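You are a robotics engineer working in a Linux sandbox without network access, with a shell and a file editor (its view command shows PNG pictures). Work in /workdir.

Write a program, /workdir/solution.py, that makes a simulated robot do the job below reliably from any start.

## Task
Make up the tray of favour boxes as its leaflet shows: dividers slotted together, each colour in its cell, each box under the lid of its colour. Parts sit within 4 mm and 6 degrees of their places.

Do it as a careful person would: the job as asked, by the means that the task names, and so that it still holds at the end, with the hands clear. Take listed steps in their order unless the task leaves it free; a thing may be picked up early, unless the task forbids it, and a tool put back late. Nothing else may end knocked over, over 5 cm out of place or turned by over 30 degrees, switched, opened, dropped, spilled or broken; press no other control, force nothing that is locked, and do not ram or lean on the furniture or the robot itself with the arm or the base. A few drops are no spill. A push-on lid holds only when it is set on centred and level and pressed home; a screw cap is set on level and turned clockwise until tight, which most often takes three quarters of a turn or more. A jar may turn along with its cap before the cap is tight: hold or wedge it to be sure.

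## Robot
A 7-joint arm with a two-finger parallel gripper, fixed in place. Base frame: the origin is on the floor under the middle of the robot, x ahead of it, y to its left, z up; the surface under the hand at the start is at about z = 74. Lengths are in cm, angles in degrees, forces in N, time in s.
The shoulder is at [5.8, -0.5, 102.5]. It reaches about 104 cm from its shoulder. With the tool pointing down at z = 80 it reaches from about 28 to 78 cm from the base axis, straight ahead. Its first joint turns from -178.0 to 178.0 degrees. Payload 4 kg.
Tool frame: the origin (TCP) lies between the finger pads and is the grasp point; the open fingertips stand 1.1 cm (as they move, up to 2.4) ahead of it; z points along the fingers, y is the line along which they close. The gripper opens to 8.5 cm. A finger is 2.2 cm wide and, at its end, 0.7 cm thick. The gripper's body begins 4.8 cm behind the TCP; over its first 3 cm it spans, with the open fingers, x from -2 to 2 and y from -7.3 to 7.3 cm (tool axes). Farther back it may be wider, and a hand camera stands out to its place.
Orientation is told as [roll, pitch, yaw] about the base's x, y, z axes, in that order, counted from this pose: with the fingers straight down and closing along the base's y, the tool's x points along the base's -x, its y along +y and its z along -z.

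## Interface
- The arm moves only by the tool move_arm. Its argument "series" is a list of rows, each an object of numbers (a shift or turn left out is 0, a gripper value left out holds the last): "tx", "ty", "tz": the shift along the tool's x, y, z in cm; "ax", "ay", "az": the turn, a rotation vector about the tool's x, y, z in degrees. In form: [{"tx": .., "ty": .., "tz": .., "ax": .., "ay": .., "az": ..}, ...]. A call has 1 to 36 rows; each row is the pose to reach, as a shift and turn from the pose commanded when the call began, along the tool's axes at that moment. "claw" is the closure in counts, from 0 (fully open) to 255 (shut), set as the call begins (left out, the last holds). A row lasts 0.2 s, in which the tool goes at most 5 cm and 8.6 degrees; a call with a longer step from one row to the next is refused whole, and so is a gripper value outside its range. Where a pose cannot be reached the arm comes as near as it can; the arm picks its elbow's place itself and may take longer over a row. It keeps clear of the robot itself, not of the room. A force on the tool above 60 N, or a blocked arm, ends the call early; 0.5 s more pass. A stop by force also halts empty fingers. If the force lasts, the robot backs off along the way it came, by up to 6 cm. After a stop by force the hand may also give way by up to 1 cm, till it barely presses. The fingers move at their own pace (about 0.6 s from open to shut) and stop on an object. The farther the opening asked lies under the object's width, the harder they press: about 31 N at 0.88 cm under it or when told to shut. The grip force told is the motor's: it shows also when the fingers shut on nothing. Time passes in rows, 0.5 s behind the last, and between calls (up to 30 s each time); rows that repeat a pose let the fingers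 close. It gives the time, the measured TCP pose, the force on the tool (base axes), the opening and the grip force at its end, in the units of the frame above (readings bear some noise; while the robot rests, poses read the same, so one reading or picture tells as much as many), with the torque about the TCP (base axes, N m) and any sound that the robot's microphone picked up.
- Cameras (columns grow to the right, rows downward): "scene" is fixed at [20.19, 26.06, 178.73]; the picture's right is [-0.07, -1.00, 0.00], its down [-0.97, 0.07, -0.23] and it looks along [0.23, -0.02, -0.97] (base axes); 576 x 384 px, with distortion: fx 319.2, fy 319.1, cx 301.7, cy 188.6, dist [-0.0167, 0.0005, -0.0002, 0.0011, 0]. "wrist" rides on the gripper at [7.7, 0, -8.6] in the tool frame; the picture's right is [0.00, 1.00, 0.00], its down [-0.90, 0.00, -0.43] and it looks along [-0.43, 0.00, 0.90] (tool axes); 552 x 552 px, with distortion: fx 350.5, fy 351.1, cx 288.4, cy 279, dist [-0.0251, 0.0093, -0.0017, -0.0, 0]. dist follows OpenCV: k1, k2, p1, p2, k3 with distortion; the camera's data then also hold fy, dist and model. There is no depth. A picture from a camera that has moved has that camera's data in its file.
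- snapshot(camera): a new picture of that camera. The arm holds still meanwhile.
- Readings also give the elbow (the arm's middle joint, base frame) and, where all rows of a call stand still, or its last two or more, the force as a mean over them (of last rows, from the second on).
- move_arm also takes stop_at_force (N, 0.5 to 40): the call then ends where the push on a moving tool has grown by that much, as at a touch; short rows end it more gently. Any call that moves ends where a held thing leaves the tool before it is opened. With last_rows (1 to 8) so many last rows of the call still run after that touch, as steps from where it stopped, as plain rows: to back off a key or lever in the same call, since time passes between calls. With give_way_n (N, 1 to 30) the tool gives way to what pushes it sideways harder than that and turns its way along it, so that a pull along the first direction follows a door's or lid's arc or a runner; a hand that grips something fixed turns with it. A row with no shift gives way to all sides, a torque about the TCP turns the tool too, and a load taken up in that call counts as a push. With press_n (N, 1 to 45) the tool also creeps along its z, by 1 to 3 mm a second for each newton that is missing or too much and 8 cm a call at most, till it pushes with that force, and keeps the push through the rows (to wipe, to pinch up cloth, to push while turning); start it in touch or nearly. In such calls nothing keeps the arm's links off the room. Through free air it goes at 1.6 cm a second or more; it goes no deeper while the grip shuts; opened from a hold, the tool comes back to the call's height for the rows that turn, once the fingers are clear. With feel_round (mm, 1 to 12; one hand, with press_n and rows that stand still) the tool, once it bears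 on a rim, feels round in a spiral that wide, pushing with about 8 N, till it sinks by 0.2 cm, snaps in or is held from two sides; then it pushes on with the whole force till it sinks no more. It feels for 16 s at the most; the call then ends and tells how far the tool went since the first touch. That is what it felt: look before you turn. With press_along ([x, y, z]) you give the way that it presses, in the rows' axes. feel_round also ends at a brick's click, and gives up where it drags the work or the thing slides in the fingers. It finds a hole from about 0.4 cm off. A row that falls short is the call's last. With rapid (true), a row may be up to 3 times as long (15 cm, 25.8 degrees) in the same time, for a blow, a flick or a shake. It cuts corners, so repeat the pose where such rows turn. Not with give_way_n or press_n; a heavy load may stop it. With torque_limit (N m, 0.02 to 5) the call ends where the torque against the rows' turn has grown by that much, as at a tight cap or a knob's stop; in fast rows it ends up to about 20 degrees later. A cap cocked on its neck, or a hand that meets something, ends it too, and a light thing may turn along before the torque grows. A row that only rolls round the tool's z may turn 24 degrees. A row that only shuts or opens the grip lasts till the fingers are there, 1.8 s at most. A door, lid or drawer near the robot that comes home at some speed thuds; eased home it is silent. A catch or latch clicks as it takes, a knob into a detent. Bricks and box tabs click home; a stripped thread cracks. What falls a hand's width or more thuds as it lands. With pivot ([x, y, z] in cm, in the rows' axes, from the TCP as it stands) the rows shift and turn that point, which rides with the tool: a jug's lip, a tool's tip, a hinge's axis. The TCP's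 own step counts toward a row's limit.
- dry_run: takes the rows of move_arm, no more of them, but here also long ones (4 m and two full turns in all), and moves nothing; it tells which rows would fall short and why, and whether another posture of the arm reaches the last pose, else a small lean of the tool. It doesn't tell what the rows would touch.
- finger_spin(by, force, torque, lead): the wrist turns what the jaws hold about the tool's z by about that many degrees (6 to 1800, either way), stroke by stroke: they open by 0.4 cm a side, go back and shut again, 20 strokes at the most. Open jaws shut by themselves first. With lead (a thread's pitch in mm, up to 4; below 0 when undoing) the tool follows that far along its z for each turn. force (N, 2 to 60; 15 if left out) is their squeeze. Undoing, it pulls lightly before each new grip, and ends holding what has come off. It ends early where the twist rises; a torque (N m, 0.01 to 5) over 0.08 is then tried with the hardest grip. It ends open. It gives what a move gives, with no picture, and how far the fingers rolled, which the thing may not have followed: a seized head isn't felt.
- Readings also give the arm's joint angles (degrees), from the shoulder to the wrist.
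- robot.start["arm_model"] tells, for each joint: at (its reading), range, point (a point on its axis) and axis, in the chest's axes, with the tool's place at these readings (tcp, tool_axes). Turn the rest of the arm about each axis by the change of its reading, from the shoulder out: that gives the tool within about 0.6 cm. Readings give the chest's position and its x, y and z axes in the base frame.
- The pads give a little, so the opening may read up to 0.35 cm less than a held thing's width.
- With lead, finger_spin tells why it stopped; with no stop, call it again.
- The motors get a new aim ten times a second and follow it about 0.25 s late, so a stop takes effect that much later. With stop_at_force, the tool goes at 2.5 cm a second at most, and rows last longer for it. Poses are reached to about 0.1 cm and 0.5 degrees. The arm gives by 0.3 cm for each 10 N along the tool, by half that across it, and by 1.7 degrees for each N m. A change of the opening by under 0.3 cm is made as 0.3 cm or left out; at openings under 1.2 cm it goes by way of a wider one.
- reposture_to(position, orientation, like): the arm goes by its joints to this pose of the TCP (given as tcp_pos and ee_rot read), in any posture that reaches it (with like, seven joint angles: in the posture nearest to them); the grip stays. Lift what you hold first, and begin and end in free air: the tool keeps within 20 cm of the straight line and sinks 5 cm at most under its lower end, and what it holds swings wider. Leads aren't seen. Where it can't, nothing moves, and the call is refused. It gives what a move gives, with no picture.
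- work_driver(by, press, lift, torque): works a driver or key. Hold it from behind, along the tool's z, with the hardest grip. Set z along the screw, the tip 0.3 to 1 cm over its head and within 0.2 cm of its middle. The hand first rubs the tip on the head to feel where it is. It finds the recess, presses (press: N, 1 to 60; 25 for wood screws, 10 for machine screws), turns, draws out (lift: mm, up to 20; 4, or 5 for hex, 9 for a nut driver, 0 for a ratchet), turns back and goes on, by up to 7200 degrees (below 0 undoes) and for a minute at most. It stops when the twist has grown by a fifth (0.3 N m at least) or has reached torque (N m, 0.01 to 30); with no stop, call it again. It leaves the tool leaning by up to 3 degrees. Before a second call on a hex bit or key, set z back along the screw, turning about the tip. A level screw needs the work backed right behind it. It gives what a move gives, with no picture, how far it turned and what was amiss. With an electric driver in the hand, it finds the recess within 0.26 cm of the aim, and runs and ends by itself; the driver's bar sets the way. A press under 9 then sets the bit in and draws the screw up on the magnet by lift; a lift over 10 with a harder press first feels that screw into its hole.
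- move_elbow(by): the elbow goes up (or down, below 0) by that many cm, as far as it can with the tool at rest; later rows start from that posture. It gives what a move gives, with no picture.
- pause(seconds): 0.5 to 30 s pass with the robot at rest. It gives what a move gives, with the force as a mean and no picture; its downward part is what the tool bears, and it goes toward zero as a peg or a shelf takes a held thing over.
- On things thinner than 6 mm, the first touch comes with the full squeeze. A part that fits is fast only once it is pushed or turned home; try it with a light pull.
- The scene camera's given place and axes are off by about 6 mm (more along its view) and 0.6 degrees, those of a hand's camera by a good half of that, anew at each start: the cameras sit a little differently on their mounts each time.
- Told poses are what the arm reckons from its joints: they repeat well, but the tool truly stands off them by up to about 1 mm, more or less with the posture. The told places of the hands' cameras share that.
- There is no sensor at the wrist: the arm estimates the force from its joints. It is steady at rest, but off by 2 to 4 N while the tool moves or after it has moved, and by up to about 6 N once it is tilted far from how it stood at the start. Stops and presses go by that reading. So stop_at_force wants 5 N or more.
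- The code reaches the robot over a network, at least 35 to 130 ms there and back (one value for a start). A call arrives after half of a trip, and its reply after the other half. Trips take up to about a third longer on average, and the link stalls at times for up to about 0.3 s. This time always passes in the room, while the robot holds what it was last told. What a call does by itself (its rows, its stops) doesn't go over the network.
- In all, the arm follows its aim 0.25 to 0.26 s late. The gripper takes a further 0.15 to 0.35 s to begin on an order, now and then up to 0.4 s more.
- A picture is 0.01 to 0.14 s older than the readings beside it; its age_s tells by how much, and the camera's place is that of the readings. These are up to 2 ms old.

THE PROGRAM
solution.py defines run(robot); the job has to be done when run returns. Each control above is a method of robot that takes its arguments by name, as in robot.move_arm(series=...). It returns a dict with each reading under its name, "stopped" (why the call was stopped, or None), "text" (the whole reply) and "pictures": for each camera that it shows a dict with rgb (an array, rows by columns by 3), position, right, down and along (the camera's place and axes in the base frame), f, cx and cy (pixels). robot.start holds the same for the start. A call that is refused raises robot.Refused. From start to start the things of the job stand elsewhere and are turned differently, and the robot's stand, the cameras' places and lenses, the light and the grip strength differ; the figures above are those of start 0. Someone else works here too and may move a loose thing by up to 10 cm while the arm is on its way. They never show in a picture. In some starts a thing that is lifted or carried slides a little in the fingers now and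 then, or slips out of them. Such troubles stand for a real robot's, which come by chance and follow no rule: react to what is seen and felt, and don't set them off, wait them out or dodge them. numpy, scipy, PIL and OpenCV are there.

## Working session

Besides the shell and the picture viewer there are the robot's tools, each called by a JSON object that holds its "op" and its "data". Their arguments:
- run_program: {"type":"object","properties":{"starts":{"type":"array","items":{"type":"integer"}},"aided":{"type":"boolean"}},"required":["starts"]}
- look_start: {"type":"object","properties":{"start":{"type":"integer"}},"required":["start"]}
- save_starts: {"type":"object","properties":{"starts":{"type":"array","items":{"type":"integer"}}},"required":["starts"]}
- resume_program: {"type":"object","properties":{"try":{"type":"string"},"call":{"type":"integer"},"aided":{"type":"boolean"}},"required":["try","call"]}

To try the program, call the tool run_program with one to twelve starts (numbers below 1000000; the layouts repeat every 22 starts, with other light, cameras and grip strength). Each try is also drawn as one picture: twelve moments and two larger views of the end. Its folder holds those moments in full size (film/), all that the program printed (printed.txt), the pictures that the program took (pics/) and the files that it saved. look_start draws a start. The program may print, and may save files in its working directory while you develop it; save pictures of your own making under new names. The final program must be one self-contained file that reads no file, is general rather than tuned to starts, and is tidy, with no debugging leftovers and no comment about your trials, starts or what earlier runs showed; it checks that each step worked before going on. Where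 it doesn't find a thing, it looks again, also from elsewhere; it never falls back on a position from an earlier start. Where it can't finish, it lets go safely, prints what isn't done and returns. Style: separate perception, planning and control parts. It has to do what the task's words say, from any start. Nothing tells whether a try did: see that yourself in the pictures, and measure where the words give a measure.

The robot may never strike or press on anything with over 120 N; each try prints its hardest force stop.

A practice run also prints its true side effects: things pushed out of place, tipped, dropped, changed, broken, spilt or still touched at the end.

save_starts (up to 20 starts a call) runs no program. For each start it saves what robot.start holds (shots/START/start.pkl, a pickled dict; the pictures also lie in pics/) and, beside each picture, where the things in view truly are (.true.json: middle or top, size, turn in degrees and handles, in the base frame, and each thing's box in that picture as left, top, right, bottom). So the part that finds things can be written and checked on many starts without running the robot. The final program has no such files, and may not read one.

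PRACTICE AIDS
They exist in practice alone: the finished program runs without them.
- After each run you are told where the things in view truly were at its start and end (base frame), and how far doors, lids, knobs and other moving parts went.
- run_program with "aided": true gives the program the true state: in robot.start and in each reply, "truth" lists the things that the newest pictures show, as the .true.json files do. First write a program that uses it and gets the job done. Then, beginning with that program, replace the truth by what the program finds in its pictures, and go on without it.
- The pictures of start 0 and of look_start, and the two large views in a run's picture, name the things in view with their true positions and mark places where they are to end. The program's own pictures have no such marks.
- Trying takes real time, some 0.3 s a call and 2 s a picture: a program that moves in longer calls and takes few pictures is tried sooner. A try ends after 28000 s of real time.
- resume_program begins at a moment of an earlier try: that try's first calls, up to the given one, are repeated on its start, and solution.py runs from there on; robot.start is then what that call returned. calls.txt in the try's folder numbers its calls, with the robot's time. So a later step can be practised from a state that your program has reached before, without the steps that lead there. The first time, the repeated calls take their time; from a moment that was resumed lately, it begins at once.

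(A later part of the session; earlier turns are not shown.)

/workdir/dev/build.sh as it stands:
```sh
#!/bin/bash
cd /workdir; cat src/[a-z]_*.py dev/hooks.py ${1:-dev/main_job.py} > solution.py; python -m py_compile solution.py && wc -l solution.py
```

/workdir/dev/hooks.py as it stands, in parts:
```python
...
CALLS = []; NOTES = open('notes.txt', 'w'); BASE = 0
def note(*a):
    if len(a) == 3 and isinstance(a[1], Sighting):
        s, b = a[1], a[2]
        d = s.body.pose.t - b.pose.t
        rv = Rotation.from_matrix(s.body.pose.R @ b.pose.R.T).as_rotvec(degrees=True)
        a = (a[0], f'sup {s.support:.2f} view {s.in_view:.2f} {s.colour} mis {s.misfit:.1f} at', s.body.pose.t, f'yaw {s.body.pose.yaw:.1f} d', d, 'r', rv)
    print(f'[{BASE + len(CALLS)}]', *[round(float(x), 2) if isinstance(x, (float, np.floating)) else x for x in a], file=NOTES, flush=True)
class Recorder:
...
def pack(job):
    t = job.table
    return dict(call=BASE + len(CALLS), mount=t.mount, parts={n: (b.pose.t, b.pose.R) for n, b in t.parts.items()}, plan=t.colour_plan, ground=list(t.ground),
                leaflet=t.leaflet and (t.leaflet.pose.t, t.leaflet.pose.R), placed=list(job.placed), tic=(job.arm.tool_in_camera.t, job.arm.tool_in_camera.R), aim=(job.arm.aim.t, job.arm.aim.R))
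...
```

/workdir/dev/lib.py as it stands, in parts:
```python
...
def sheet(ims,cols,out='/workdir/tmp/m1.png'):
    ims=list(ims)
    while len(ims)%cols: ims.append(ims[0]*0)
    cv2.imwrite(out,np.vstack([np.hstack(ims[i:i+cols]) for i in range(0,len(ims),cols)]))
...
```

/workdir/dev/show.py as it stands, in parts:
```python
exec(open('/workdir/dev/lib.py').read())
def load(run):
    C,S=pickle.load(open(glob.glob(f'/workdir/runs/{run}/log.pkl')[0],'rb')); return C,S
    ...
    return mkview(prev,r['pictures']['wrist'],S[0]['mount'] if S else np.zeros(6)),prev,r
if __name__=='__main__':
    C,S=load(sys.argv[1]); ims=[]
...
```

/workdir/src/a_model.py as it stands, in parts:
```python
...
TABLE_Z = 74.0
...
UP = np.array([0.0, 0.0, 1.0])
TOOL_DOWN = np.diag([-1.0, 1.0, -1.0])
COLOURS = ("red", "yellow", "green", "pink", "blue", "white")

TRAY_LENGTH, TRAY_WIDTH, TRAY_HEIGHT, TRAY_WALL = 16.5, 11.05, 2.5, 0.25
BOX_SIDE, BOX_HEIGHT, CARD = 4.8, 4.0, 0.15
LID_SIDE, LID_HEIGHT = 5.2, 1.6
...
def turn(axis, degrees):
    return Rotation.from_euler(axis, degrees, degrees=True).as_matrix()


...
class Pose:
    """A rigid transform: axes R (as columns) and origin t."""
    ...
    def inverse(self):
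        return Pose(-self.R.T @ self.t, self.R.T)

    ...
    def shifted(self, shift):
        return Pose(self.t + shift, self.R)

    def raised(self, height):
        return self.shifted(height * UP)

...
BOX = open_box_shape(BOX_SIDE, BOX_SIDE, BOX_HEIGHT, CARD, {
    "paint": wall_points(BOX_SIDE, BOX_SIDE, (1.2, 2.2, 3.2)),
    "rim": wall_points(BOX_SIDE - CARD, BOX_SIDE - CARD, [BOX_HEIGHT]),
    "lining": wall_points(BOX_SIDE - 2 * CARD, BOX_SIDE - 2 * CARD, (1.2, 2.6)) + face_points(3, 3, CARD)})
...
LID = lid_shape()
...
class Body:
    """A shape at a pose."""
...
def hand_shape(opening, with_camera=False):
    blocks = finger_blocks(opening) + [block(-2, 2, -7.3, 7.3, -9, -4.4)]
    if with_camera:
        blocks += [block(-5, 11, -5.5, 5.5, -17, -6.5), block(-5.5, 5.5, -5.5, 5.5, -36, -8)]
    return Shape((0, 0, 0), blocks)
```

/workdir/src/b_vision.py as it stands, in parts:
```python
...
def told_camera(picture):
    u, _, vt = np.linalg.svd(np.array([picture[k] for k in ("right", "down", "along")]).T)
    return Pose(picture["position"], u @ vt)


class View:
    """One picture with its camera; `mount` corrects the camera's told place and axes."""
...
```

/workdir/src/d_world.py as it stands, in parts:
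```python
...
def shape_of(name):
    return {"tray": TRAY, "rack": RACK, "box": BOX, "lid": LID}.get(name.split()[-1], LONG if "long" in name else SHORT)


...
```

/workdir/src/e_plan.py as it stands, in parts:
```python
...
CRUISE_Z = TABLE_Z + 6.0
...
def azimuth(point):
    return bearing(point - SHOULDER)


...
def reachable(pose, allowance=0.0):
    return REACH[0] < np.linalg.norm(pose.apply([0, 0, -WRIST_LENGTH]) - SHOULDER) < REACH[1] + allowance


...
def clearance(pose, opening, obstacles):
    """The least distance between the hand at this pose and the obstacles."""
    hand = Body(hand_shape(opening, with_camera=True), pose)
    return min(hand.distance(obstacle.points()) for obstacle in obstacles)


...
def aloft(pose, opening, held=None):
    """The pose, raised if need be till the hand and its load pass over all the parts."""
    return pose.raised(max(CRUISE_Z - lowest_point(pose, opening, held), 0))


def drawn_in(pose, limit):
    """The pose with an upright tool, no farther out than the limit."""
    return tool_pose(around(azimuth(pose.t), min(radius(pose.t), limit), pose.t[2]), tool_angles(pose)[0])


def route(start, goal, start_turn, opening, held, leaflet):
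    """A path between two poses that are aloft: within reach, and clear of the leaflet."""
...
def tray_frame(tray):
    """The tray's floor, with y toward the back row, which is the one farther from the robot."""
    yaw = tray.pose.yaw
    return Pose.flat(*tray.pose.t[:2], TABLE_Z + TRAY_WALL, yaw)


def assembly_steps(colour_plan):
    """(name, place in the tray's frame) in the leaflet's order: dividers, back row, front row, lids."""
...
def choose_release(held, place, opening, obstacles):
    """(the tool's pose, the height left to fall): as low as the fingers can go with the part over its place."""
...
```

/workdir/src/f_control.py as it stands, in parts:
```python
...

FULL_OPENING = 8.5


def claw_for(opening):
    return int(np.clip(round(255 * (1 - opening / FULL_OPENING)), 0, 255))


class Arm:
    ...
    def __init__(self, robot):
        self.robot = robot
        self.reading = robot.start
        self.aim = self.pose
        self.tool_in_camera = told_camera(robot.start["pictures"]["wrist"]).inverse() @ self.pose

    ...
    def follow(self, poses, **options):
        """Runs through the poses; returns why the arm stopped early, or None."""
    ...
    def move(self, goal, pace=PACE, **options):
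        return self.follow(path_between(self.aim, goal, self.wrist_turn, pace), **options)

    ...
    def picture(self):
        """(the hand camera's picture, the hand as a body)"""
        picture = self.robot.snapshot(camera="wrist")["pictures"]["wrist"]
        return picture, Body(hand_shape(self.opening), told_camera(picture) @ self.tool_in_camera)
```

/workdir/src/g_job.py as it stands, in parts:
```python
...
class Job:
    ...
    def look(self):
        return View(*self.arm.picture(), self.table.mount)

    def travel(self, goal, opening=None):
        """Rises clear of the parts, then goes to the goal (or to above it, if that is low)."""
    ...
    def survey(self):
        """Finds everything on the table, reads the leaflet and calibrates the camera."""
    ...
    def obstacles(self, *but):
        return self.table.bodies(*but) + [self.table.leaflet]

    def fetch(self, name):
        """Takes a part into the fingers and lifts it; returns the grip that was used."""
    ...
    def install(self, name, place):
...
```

View /workdir/tmp/m1.png

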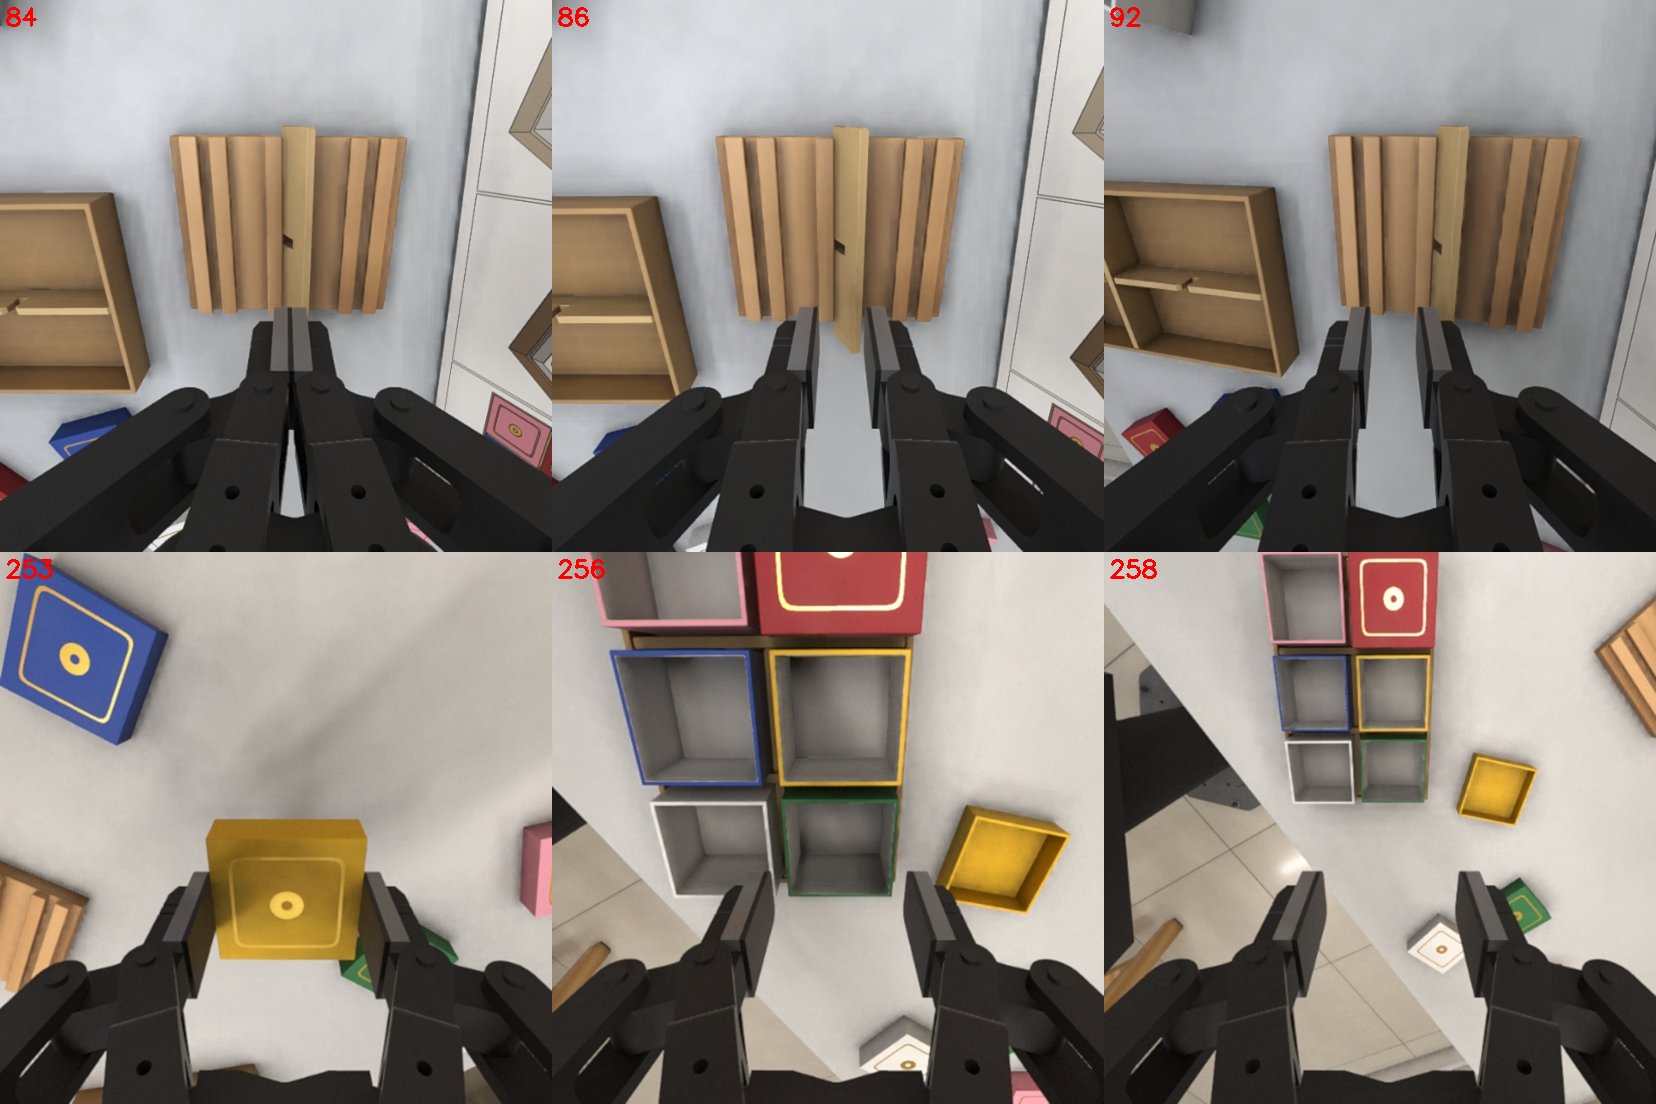

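```bash
cd /workdir && cat >> src/e_plan.py <<'E'


def inspection_poses(point, distance, leaflet):
    """Poses from which the camera sees a point from four sides, leaning out where the arm is too short."""
    bearing_ = azimuth(point)
    poses = []
    for extra in (-315, -225, -135, -45):
        for lean in (0, -8, 8, 16, 24, 32, 40, 48):
            R = turn("z", bearing_) @ turn("y", -lean) @ turn("z", extra) @ turn("y", -10) @ TOOL_DOWN
            pose = Pose(point - R @ (CAMERA_IN_TOOL + distance * SIGHT_LINE), R)
            if reachable(pose) and pose.t[2] > CRUISE_Z + 3 and clearance(pose, FULL_OPENING, [leaflet]) > 3:
                poses.append(pose)
                break
    return poses
E
python - <<'E'
s=open('/workdir/src/a_model.py').read()
s=s.replace('''TOOL_DOWN = np.diag([-1.0, 1.0, -1.0])
''','''TOOL_DOWN = np.diag([-1.0, 1.0, -1.0])
FULL_OPENING = 8.5
CAMERA_IN_TOOL = np.array([7.7, 0.0, -8.6])    # roughly; good enough to aim it
SIGHT_LINE = np.array([-0.18, 0.0, 0.98])    # through the middle of what the hand leaves free
''')
open('/workdir/src/a_model.py','w').write(s)
s=open('/workdir/src/f_control.py').read()
open('/workdir/src/f_control.py','w').write(s.replace('FULL_OPENING = 8.5\n\n',''))
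E
cat > dev/main_drop.py <<'E'
def run(robot):
    job = Job(Recorder(robot)); arm = job.arm; table = job.table; cases = []
    rng = np.random.default_rng(int(abs(robot.start['tcp_pos'][1]) * 1000 + robot.start['tcp_pos'][0] * 100))
    mode = int(np.ravel(robot.start['pictures']['wrist']['rgb'])[:999].sum()) % 3
    def drop(name, place):
        grip = job.fetch(name); del table.parts[name]
        if place is None or shape_of(name) is LID and mode != 2:
            goal = Pose((*table.ground[rng.integers(len(table.ground))], 83), arm.aim.R); goal = drawn_in(goal, 62)
        else:
            target = tray_frame(table.parts['tray']) @ place
            spin, fall = choose_release(Body(job.held.shape, job.held.pose), target, arm.opening, job.obstacles(name))
            goal = (target @ spin @ job.held.pose.inverse()).shifted(np.r_[rng.normal(0, 2, 2), 0])
        if rng.random() < 0.5 and shape_of(name) in (BOX, LID):
            goal = (goal @ Pose(R=turn('y', rng.uniform(-30, 45)))).raised(1)
        goal = aloft(goal, arm.opening, job.held)
        path = route(arm.aim, goal, arm.wrist_turn, arm.opening, job.held, table.leaflet)
        k = int(rng.choice([0, rng.integers(len(path)), len(path) - 4, len(path) - 1], p=[.15, .3, .25, .3]))
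        k = max(k, 0)
        if k: arm.follow(path[:k])
        arm.follow(path[k:k + 4] if k else [arm.aim.raised(.3)], claw=claw_for(arm.opening + 1.0))
        point = np.r_[arm.pose.t[:2], TABLE_Z + 1]; job.held = None
        first = len(CALLS)
        arm.move(arm.aim.raised(5))
        for pose in inspection_poses(point, 28, table.leaflet):
            job.travel(pose, FULL_OPENING); job.look()
        cases.append(dict(name=name, point=point, state=pack(job), pics=[(c[2]['pictures']['wrist'], c[2].get('truth')) for c in CALLS[first:] if c[0] == 'snapshot']))
        for c in CALLS[:-1]: c[2]['pictures'] = {}
    try:
        job.survey()
        steps = assembly_steps(table.colour_plan)
        if mode == 0:
            todo = [steps[0], steps[1], steps[2]] + [(n, None) for n, _ in (steps[k] for k in (3, 7, 9, 13, 12))]
        elif mode == 1:
            for s in steps[:2]: job.install(*s)
            todo = [steps[2]] + [steps[k] for k in (4, 7, 8, 6)] + [(steps[k][0], None) for k in (9, 13, 14)]
        else:
            for s in steps[:9]: job.install(*s)
            todo = [steps[k] for k in (9, 13, 11, 12, 10, 14)]
        for name, place in todo:
            try: drop(name, place)
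            except Exception as e: note(traceback.format_exc()); job.held = None
    except Exception as e:
        note(traceback.format_exc()); print('FAILED', repr(e)[:150])
    print(mode, len(cases))
    pickle.dump(cases, open('cases.pkl', 'wb'))
E
dev/build.sh dev/main_drop.py
```

```text
1529 solution.py
```

{"op": "run_program", "data": {"starts": [12,13,14,15,16,17,18], "aided": true}}

```text
start 12: the program ran to its end; ended at 504 s after 342 calls; force stops 0; side effects: none; picture: runs/013_start12/film.png
truly, at the start (base frame, cm): brown favour tray middle [41.3, 35.1, 75.2], turned -42.0 degrees; long slotted divider middle [52.6, 49.4, 76.1], turned -54.0 degrees; short slotted divider middle [46.5, 44.9, 76.1], turned -54.0 degrees; short slotted divider middle [49.5, 47.2, 76.1], turned -54.0 degrees; red favour box middle [31.4, 47.4, 76.0], turned 167.0 degrees; red favour box lid middle [36.7, 21.3, 74.8], turned 108.0 degrees; yellow favour box middle [22.5, 43.3, 76.0], turned 2.0 degrees; yellow favour box lid middle [76.7, 29.7, 74.8], turned 50.0 degrees; green favour box middle [38.8, 54.1, 76.0], turned 73.0 degrees; green favour box lid middle [56.4, 22.6, 74.8], turned -83.0 degrees; pink favour box middle [10.5, 47.9, 76.0], turned 130.0 degrees; pink favour box lid middle [69.8, 16.4, 74.8], turned 82.0 degrees; blue favour box middle [26.9, 56.7, 76.0], turned -74.0 degrees; blue favour box lid middle [62.2, 31.2, 74.8], turned -118.0 degrees; white favour box middle [23.3, 64.6, 76.0], turned 108.0 degrees; white favour box lid middle [27.5, 30.6, 74.8], turned 32.0 degrees
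truly, at the end (base frame, cm): 
2 5

start 13: the program ran to its end; ended at 540 s after 363 calls; force stops 0; side effects: none; picture: runs/013_start13/film.png
truly, at the start (base frame, cm): brown favour tray middle [44.5, 29.7, 75.2], turned -45.0 degrees; long slotted divider middle [60.5, 45.3, 76.1], turned -55.0 degrees; short slotted divider middle [54.3, 41.0, 76.1], turned -55.0 degrees; short slotted divider middle [57.4, 43.1, 76.1], turned -55.0 degrees; red favour box middle [30.6, 39.7, 76.0], turned 52.0 degrees; red favour box lid middle [25.2, 31.8, 74.8], turned 42.0 degrees; yellow favour box middle [42.0, 56.3, 76.0], turned -141.0 degrees; yellow favour box lid middle [78.6, 14.9, 74.8], turned 64.0 degrees; green favour box middle [64.2, 16.2, 76.0], turned 9.0 degrees; green favour box lid middle [48.4, 11.4, 74.8], turned -56.0 degrees; pink favour box middle [20.6, 41.6, 76.0], turned 167.0 degrees; pink favour box lid middle [66.9, 30.6, 74.8], turned 10.0 degrees; blue favour box middle [34.9, 48.2, 76.0], turned 46.0 degrees; blue favour box lid middle [71.6, 7.3, 74.8], turned 15.0 degrees; white favour box middle [40.2, 18.1, 76.0], turned -120.0 degrees; white favour box lid middle [61.0, 1.0, 74.8], turned -74.0 degrees
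truly, at the end (base frame, cm): brown favour tray middle [44.5, 29.5, 75.2], turned -45.0 degrees; short slotted divider middle [46.4, 27.6, 75.4], turned -135.0 degrees; red favour box middle [42.7, 35.3, 76.3], turned 45.0 degrees; red favour box lid middle [43.7, 34.1, 79.1], turned 42.0 degrees; yellow favour box middle [46.5, 31.3, 76.3], turned 135.0 degrees; yellow favour box lid middle [47.0, 30.9, 79.8], turned 72.0 degrees; green favour box middle [50.3, 27.5, 76.3], turned -45.0 degrees; pink favour box middle [38.8, 31.5, 76.3], turned 135.0 degrees; pink favour box lid middle [41.5, 31.1, 80.0], turned 48.0 degrees; blue favour box middle [42.5, 27.8, 76.3], turned 135.0 degrees; blue favour box lid middle [71.7, 7.3, 74.8], turned 14.0 degrees; white favour box middle [46.5, 23.8, 76.3], turned -135.0 degrees; white favour box lid middle [61.1, 0.9, 74.8], turned -73.0 degrees; deep red drawer middle [96.2, -6.4, 77.4], turned -45.0 degrees; shallow cream drawer middle [84.9, -17.7, 77.4], turned -48.0 degrees; medium pink drawer middle [90.9, -25.1, 77.4], turned -41.0 degrees
2 6

start 14: the program ran to its end; ended at 551 s after 356 calls; force stops 0; side effects: none; picture: runs/013_start14/film.png
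truly, at the start (base frame, cm): brown favour tray middle [48.5, 20.2, 75.2], turned -136.0 degrees; long slotted divider middle [60.3, 37.5, 76.1], turned -46.0 degrees; short slotted divider middle [54.8, 32.2, 76.1], turned -46.0 degrees; short slotted divider middle [57.6, 34.8, 76.1], turned -46.0 degrees; red favour box middle [39.9, 60.4, 76.0], turned -133.0 degrees; red favour box lid middle [69.2, 3.6, 74.8], turned 19.0 degrees; yellow favour box middle [37.1, 27.5, 76.0], turned -138.0 degrees; yellow favour box lid middle [84.4, 13.4, 74.8], turned -116.0 degrees; green favour box middle [36.1, 51.1, 76.0], turned -127.0 degrees; green favour box lid middle [55.9, 0.7, 74.8], turned -56.0 degrees; pink favour box middle [26.5, 34.2, 76.0], turned -64.0 degrees; pink favour box lid middle [64.7, 23.6, 74.8], turned -102.0 degrees; blue favour box middle [30.3, 41.9, 76.0], turned -115.0 degrees; blue favour box lid middle [71.2, 15.5, 74.8], turned 169.0 degrees; white favour box middle [58.4, 13.5, 76.0], turned 116.0 degrees; white favour box lid middle [71.6, 28.3, 74.8], turned 53.0 degrees
truly, at the end (base frame, cm): brown favour tray middle [48.4, 20.3, 75.2], turned -136.0 degrees; long slotted divider middle [48.5, 20.3, 75.4], turned 45.0 degrees; short slotted divider middle [50.4, 22.2, 75.4], turned -46.0 degrees; short slotted divider middle [46.5, 18.4, 75.4], turned -45.0 degrees; red favour box middle [54.3, 22.1, 76.3], turned -136.0 degrees; red favour box lid middle [60.8, 13.1, 74.8], turned 33.0 degrees; yellow favour box middle [50.4, 18.3, 76.3], turned -136.0 degrees; yellow favour box lid middle [57.1, 13.3, 75.8], turned -57.0 degrees; green favour box middle [46.5, 14.5, 76.3], turned -136.0 degrees; green favour box lid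 middle [56.0, 0.6, 74.8], turned -57.0 degrees; pink favour box middle [50.5, 26.0, 76.3], turned -135.0 degrees; pink favour box lid middle [64.8, 23.6, 74.8], turned -100.0 degrees; blue favour box middle [46.5, 22.3, 76.3], turned -136.0 degrees; blue favour box lid middle [50.7, 23.4, 79.9], turned -137.0 degrees; white favour box middle [42.7, 18.4, 76.3], turned 45.0 degrees; white favour box lid middle [51.4, 20.0, 79.1], turned 48.0 degrees
2 6

start 15: the program ran to its end; ended at 370 s after 194 calls; force stops 0; side effects: none; picture: runs/013_start15/film.png
truly, at the start (base frame, cm): brown favour tray middle [44.5, 22.6, 75.2], turned -45.0 degrees; long slotted divider middle [49.5, 41.5, 76.1], turned -41.0 degrees; short slotted divider middle [44.5, 35.7, 76.1], turned -41.0 degrees; short slotted divider middle [47.0, 38.6, 76.1], turned -41.0 degrees; red favour box middle [25.3, 33.9, 76.0], turned 20.0 degrees; red favour box lid middle [74.8, 13.3, 74.8], turned -16.0 degrees; yellow favour box middle [11.6, 39.7, 76.0], turned 59.0 degrees; yellow favour box lid middle [42.0, 8.1, 74.8], turned -164.0 degrees; green favour box middle [36.1, 46.1, 76.0], turned 129.0 degrees; green favour box lid middle [61.7, 16.4, 74.8], turned -97.0 degrees; pink favour box middle [29.6, 54.7, 76.0], turned 139.0 degrees; pink favour box lid middle [32.1, 17.9, 74.8], turned -103.0 degrees; blue favour box middle [16.7, 31.1, 76.0], turned 120.0 degrees; blue favour box lid middle [69.0, 6.3, 74.8], turned 43.0 degrees; white favour box middle [19.2, 46.0, 76.0], turned 27.0 degrees; white favour box lid middle [50.6, 0.1, 74.8], turned -178.0 degrees
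truly, at the end (base frame, cm): brown favour tray middle [44.5, 22.6, 75.2], turned -45.0 degrees; long slotted divider middle [46.5, 30.5, 74.2], turned -41.0 degrees; short slotted divider middle [42.5, 21.1, 76.8], turned 43.0 degrees; short slotted divider middle [49.5, 20.1, 76.7], turned 46.0 degrees; red favour box middle [69.7, 20.4, 76.4], turned 26.0 degrees; red favour box lid middle [74.9, 13.3, 74.8], turned -15.0 degrees; yellow favour box lid middle [41.9, 8.1, 74.8], turned -164.0 degrees; green favour box middle [36.1, 46.1, 76.0], turned 129.0 degrees; green favour box lid middle [61.7, 16.4, 74.8], turned -97.0 degrees; pink favour box middle [29.6, 54.7, 76.0], turned 139.0 degrees; pink favour box lid middle [46.9, 37.9, 76.3], turned -93.0 degrees; blue favour box middle [16.7, 31.1, 76.0], turned 120.0 degrees; blue favour box lid middle [69.0, 6.3, 74.8], turned 43.0 degrees; white favour box middle [42.2, 7.9, 77.6], turned 27.0 degrees; white favour box lid middle [50.5, 0.1, 74.8], turned -177.0 degrees; divider rack middle [47.0, 38.7, 74.7], turned -40.0 degrees
0 8

start 16: the program ran to its end; ended at 125 s after 61 calls; force stops 0; side effects: none; picture: runs/013_start16/film.png
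truly, at the start (base frame, cm): brown favour tray middle [45.0, 17.6, 75.2], turned 81.0 degrees; long slotted divider middle [72.0, 19.6, 76.1], turned -89.0 degrees; short slotted divider middle [64.4, 19.5, 76.1], turned -89.0 degrees; short slotted divider middle [68.2, 19.5, 76.1], turned -89.0 degrees; red favour box middle [54.5, 56.8, 76.0], turned 89.0 degrees; red favour box lid middle [54.7, 2.8, 74.8], turned 59.0 degrees; yellow favour box middle [61.6, 39.0, 76.0], turned -145.0 degrees; yellow favour box lid middle [56.5, -10.4, 74.8], turned 70.0 degrees; green favour box middle [66.4, 30.1, 76.0], turned -93.0 degrees; green favour box lid middle [74.9, -6.5, 74.8], turned -16.0 degrees; pink favour box middle [58.3, 16.6, 76.0], turned 169.0 degrees; pink favour box lid middle [43.4, -4.6, 74.8], turned 41.0 degrees; blue favour box middle [43.0, 53.0, 76.0], turned -141.0 degrees; blue favour box lid middle [66.0, -1.8, 74.8], turned 111.0 degrees; white favour box middle [45.4, 37.0, 76.0], turned -59.0 degrees; white favour box lid middle [53.9, -20.3, 74.8], turned -30.0 degrees
truly, at the end (base frame, cm): brown favour tray middle [45.0, 17.7, 75.2], turned 81.0 degrees; long slotted divider middle [45.1, 17.7, 75.4], turned -99.0 degrees; short slotted divider middle [64.4, 19.4, 76.1], turned -89.0 degrees; short slotted divider middle [68.2, 19.5, 76.1], turned -89.0 degrees; red favour box middle [54.5, 56.8, 76.0], turned 89.0 degrees; red favour box lid middle [54.7, 2.8, 74.8], turned 59.0 degrees; yellow favour box middle [61.6, 39.0, 76.0], turned -145.0 degrees; yellow favour box lid middle [56.5, -10.4, 74.8], turned 70.0 degrees; green favour box middle [66.4, 30.1, 76.0], turned -93.0 degrees; green favour box lid middle [74.9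, -6.5, 74.8], turned -16.0 degrees; pink favour box middle [58.3, 16.6, 76.0], turned 169.0 degrees; pink favour box lid middle [43.4, -4.6, 74.8], turned 41.0 degrees; blue favour box middle [43.0, 53.0, 76.0], turned -141.0 degrees; blue favour box lid middle [66.0, -1.8, 74.8], turned 111.0 degrees; white favour box middle [45.4, 37.0, 76.0], turned -59.0 degrees; white favour box lid middle [53.9, -20.3, 74.8], turned -30.0 degrees
FAILED LookupError('first short divider')
1 0

start 17: the program ran to its end; ended at 302 s after 161 calls; force stops 0; side effects: none; picture: runs/013_start17/film.png
truly, at the start (base frame, cm): brown favour tray middle [42.6, 26.5, 75.2], turned -48.0 degrees; long slotted divider middle [55.1, 41.0, 76.1], turned -73.0 degrees; short slotted divider middle [47.8, 38.8, 76.1], turned -73.0 degrees; short slotted divider middle [51.5, 39.9, 76.1], turned -73.0 degrees; red favour box middle [31.5, 20.5, 76.0], turned -70.0 degrees; red favour box lid middle [39.5, 11.0, 74.8], turned 102.0 degrees; yellow favour box middle [12.6, 41.3, 76.0], turned -142.0 degrees; yellow favour box lid middle [61.9, 27.8, 74.8], turned -137.0 degrees; green favour box middle [22.6, 29.3, 76.0], turned -131.0 degrees; green favour box lid middle [59.1, -5.2, 74.8], turned 71.0 degrees; pink favour box middle [30.7, 37.0, 76.0], turned -87.0 degrees; pink favour box lid middle [51.5, 5.3, 74.8], turned 119.0 degrees; blue favour box middle [35.7, 44.3, 76.0], turned -88.0 degrees; blue favour box lid middle [57.4, 14.7, 74.8], turned -118.0 degrees; white favour box middle [34.0, 59.5, 76.0], turned -43.0 degrees; white favour box lid middle [70.2, 9.8, 74.8], turned -30.0 degrees
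truly, at the end (base frame, cm): 
0 5

start 18: the program ran to its end; ended at 387 s after 215 calls; force stops 0; side effects: none; picture: runs/013_start18/film.png
truly, at the start (base frame, cm): brown favour tray middle [49.1, 24.5, 75.2], turned -34.0 degrees; long slotted divider middle [57.6, 45.7, 76.1], turned -61.0 degrees; short slotted divider middle [51.0, 42.0, 76.1], turned -61.0 degrees; short slotted divider middle [54.3, 43.8, 76.1], turned -61.0 degrees; red favour box middle [36.1, 21.0, 76.0], turned -118.0 degrees; red favour box lid middle [41.9, 14.3, 74.8], turned 114.0 degrees; yellow favour box middle [34.6, 34.7, 76.0], turned -135.0 degrees; yellow favour box lid middle [68.0, -6.5, 74.8], turned 113.0 degrees; green favour box middle [29.5, 43.0, 76.0], turned 70.0 degrees; green favour box lid middle [71.9, 29.6, 74.8], turned 88.0 degrees; pink favour box middle [34.7, 59.1, 76.0], turned -120.0 degrees; pink favour box lid middle [67.0, 15.5, 74.8], turned -107.0 degrees; blue favour box middle [18.7, 39.4, 76.0], turned 178.0 degrees; blue favour box lid middle [60.9, -1.0, 74.8], turned 158.0 degrees; white favour box middle [42.3, 40.0, 76.0], turned -46.0 degrees; white favour box lid middle [58.9, 10.0, 74.8], turned -71.0 degrees
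truly, at the end (base frame, cm): brown favour tray middle [49.1, 24.4, 75.2], turned -33.0 degrees; long slotted divider middle [49.0, 24.3, 75.4], turned 144.0 degrees; short slotted divider middle [46.8, 25.8, 75.4], turned -123.0 degrees; short slotted divider middle [53.1, 43.0, 75.6], turned -58.0 degrees; red favour box middle [36.1, 21.0, 76.0], turned -118.0 degrees; red favour box lid middle [40.2, 13.2, 74.8], turned 115.0 degrees; yellow favour box middle [39.4, 30.8, 76.0], turned -114.0 degrees; yellow favour box lid middle [68.0, -6.5, 74.8], turned 113.0 degrees; green favour box middle [29.5, 43.0, 76.0], turned 70.0 degrees; green favour box lid middle [71.9, 29.6, 74.8], turned 88.0 degrees; pink favour box middle [43.3, 27.1, 78.5], turned -123.0 degrees; pink favour box lid middle [67.0, 15.5, 74.8], turned -107.0 degrees; blue favour box middle [44.8, 17.5, 77.0], turned 147.0 degrees; blue favour box lid middle [67.7, 2.5, 74.8], turned 157.0 degrees; white favour box middle [53.6, 24.2, 76.7], turned -35.0 degrees; white favour box lid middle [58.9, 10.1, 74.8], turned -71.0 degrees
1 6
```

```bash
cd /workdir && tail -12 runs/013_start16/notes.txt | cut -c1-170; for r in 12 17 18; do echo == $r; grep -E "Error|Setback|Refused|relocated" runs/013_start$r/notes.txt | cut -c1-170 | head -5; done; cat > dev/cases.py <<'E'
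exec(open('/workdir/dev/lib.py').read())
def true_name(n): return 'long slotted divider' if 'long' in n else 'short slotted divider' if 'short' in n else n.replace('box','favour box') if 'box' in n else n.replace('lid','favour box lid')
def all_cases():
    for f in sorted(glob.glob('/workdir/runs/*/cases.pkl')):
        for i,c in enumerate(pickle.load(open(f,'rb'))):
            c['id']=f.split('/')[-2][9:]+'.'+str(i)
            ts=[t for _,T in c['pics'] for t in T or [] if t['name']==true_name(c['name'])]
            known=[np.array(p[0]) for n,p in c['state']['parts'].items() if true_name(n)==true_name(c['name'])]
            ts=[t for t in ts if all(np.linalg.norm(np.array(t['centre'][:2])-k[:2])>.6 for k in known)]
            c['true']=min(ts,key=lambda t:np.linalg.norm(np.array(t['centre'])-c['point'])) if ts else None
            c['all']=ts
            yield c
def case_views(c):
    s=c['state']; return [View(p,Body(hand_shape(8.5),told_camera(p)@Pose(*s['tic'])),s['mount']) for p,_ in c['pics']]
def case_known(c): return [Body(shape_of(n),Pose(*p)) for n,p in c['state']['parts'].items()]
if __name__=='__main__':
    for c in all_cases():
        t=c['true']; print(c['id'],c['name'][:11],len(c['pics']),t and (round(np.linalg.norm((np.array(t['centre'])-c['point'])[:2]),1),t['centre'][2],t['tilt']),end=' | ')
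    print(t)
E
python dev/cases.py | sed 's/np.float64//g'
```

```text
<run_path>.Setback: the first short divider has left the fingers

During handling of the above exception, another exception occurred:

Traceback (most recent call last):
  File "solution.py", line 1518, in run
    for s in steps[:2]: job.install(*s)
                        ~~~~~~~~~~~^^^^
  File "solution.py", line 1452, in install
    raise LookupError(name)
LookupError: first short divider

== 12
    raise Setback(f"the {name} has left the fingers")
<run_path>.Setback: the blue lid has left the fingers
== 17
    raise Setback(f"the fingers met something beside the {name}")
<run_path>.Setback: the fingers met something beside the first short divider
[71] relocated second short divider set() [51.47 39.91 76.1 ] set()
    raise LookupError(name)
LookupError: second short divider
== 18
    raise Setback(f"the fingers met something beside the {name}")
<run_path>.Setback: the fingers met something beside the red lid
    raise Setback(f"the {name} has left the fingers")
<run_path>.Setback: the blue lid has left the fingers
12.0 red lid 4 ((0.1), 74.8, 0) | 12.1 white lid 4 ((0.2), 79.1, 0) | 12.2 green lid 4 ((10.6), 74.8, 180) | 12.3 pink lid 4 ((6.4), 74.8, 0) | 12.4 yellow lid 4 None | 13.0 red lid 4 ((0.7), 79.1, 0) | 13.1 white lid 4 ((0.1), 74.8, 0) | 13.2 green lid 4 ((6.9), 74.8, 180) | 13.3 pink lid 4 ((3.8), 80.1, 22) | 13.4 yellow lid 4 ((1.5), 79.8, 78) | 13.5 blue lid 4 ((0.1), 74.8, 0) | 14.0 red lid 4 ((8.0), 74.8, 0) | 14.1 white lid 4 ((9.8), 79.1, 0) | 14.2 green lid 4 ((0.1), 74.8, 0) | 14.3 pink lid 4 ((0.1), 74.8, 0) | 14.4 yellow lid 4 ((5.2), 75.8, 18) | 14.5 blue lid 4 ((3.3), 79.9, 29) | 15.0 long divide 4 ((5.9), 74.4, 75) | 15.1 first short 4 ((2.2), 76.8, 17) | 15.2 second shor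 4 ((1.4), 76.7, 15) | 15.3 red box 4 ((8.8), 76.4, 90) | 15.4 white box 4 ((0.2), 77.6, 0) | 15.5 red lid 4 ((0.1), 74.8, 0) | 15.6 white lid 4 ((0.2), 74.8, 0) | 15.7 pink lid 4 ((0.7), 76.3, 0) | 17.0 long divide 4 ((2.9), 77.4, 90) | 17.1 red box 4 ((7.5), 76.0, 0) | 17.2 red lid 4 ((10.3), 75.9, 18) | 17.3 white lid 4 ((7.3), 76.0, 150) | 17.4 pink lid 4 None | 18.0 second shor 4 ((2.2), 75.6, 107) | 18.1 yellow box 4 ((10.0), 76.0, 0) | 18.2 white box 4 ((5.6), 76.7, 90) | 18.3 blue box 4 ((2.0), 77.3, 67) | 18.4 pink box 4 ((0.1), 78.5, 0) | 18.5 white lid 4 ((0.0), 74.8, 0) | {'name': 'white favour box lid', 'centre': [58.9, 10.1, 74.8], 'size': [5.2, 5.2, 1.6], 'yaw': -71.0, 'tilt': 0, 'foot_top_z': [74.0, 75.6]}
```

```bash
cd /workdir && grep -vE "settle|^ |^$" runs/013_start16/notes.txt | tail -12 | head -7 | cut -c1-150;  for r in 12 18; do grep -B3 "left the fingers" runs/013_start$r/notes.txt | grep -E "^\[" | cut -c1-150; grep -E "STOP.*left" runs/013_start$r/notes.txt | cut -c1-60; done; grep -E "^\[" runs/013_start12/notes.txt | tail -4 | cut -c1-150; python - <<'E'
exec(open('/workdir/dev/cases.py').read().split("if __name__")[0])
ims=[]
for c in all_cases():
    if c['id'] in ('12.4','13.3','13.4','14.4','14.5','15.0','15.1','15.3','17.0','17.3','17.4','18.0','18.2','18.3','18.4'):
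        im=np.ascontiguousarray(c['pics'][1][0]['rgb'][:400,76:476,::-1]); im=cv2.resize(im,(330,330),interpolation=cv2.INTER_AREA); cv2.putText(im,c['id']+' '+c['name'],(5,20),0,.6,(0,0,255),2); ims.append(im)
sheet(ims,5)
E
```

```text
[57] gripped first short divider 0.41 24.0
[58] STOP move_arm stopped in row 5: the held thing left the tool; the commanded pose is now the measured one
[59] in hand first short divider 0.0 21.7
[59] in hand sup 0.71 view 0.54 brown mis 0.6 at [64.48 19.65 79.82] yaw 90.9 d [-0.08  0.05 -0.  ] r [-0.02 -0.   -0.05]
[61] in hand first short divider 0.0 21.8
[61] in hand sup 0.16 view 0.54 brown mis 0.2 at [45.61 20.42 80.03] yaw -8.3 d [0.01 0.06 0.  ] r [-0.   -0.    0.02]
[61] SETBACK the first short divider has left the fingers
[340] gripped blue lid 4.92 0.1
[342] in hand blue lid 4.92 0.0
[342] in hand sup 0.21 view 1.00 blue mis 4.1 at [62.6  32.02 77.74] yaw 61.2 d [0.43 1.14 0.2 ] r [ 4.76 -1.72  0.15]
[342] Traceback (most recent call last):
```

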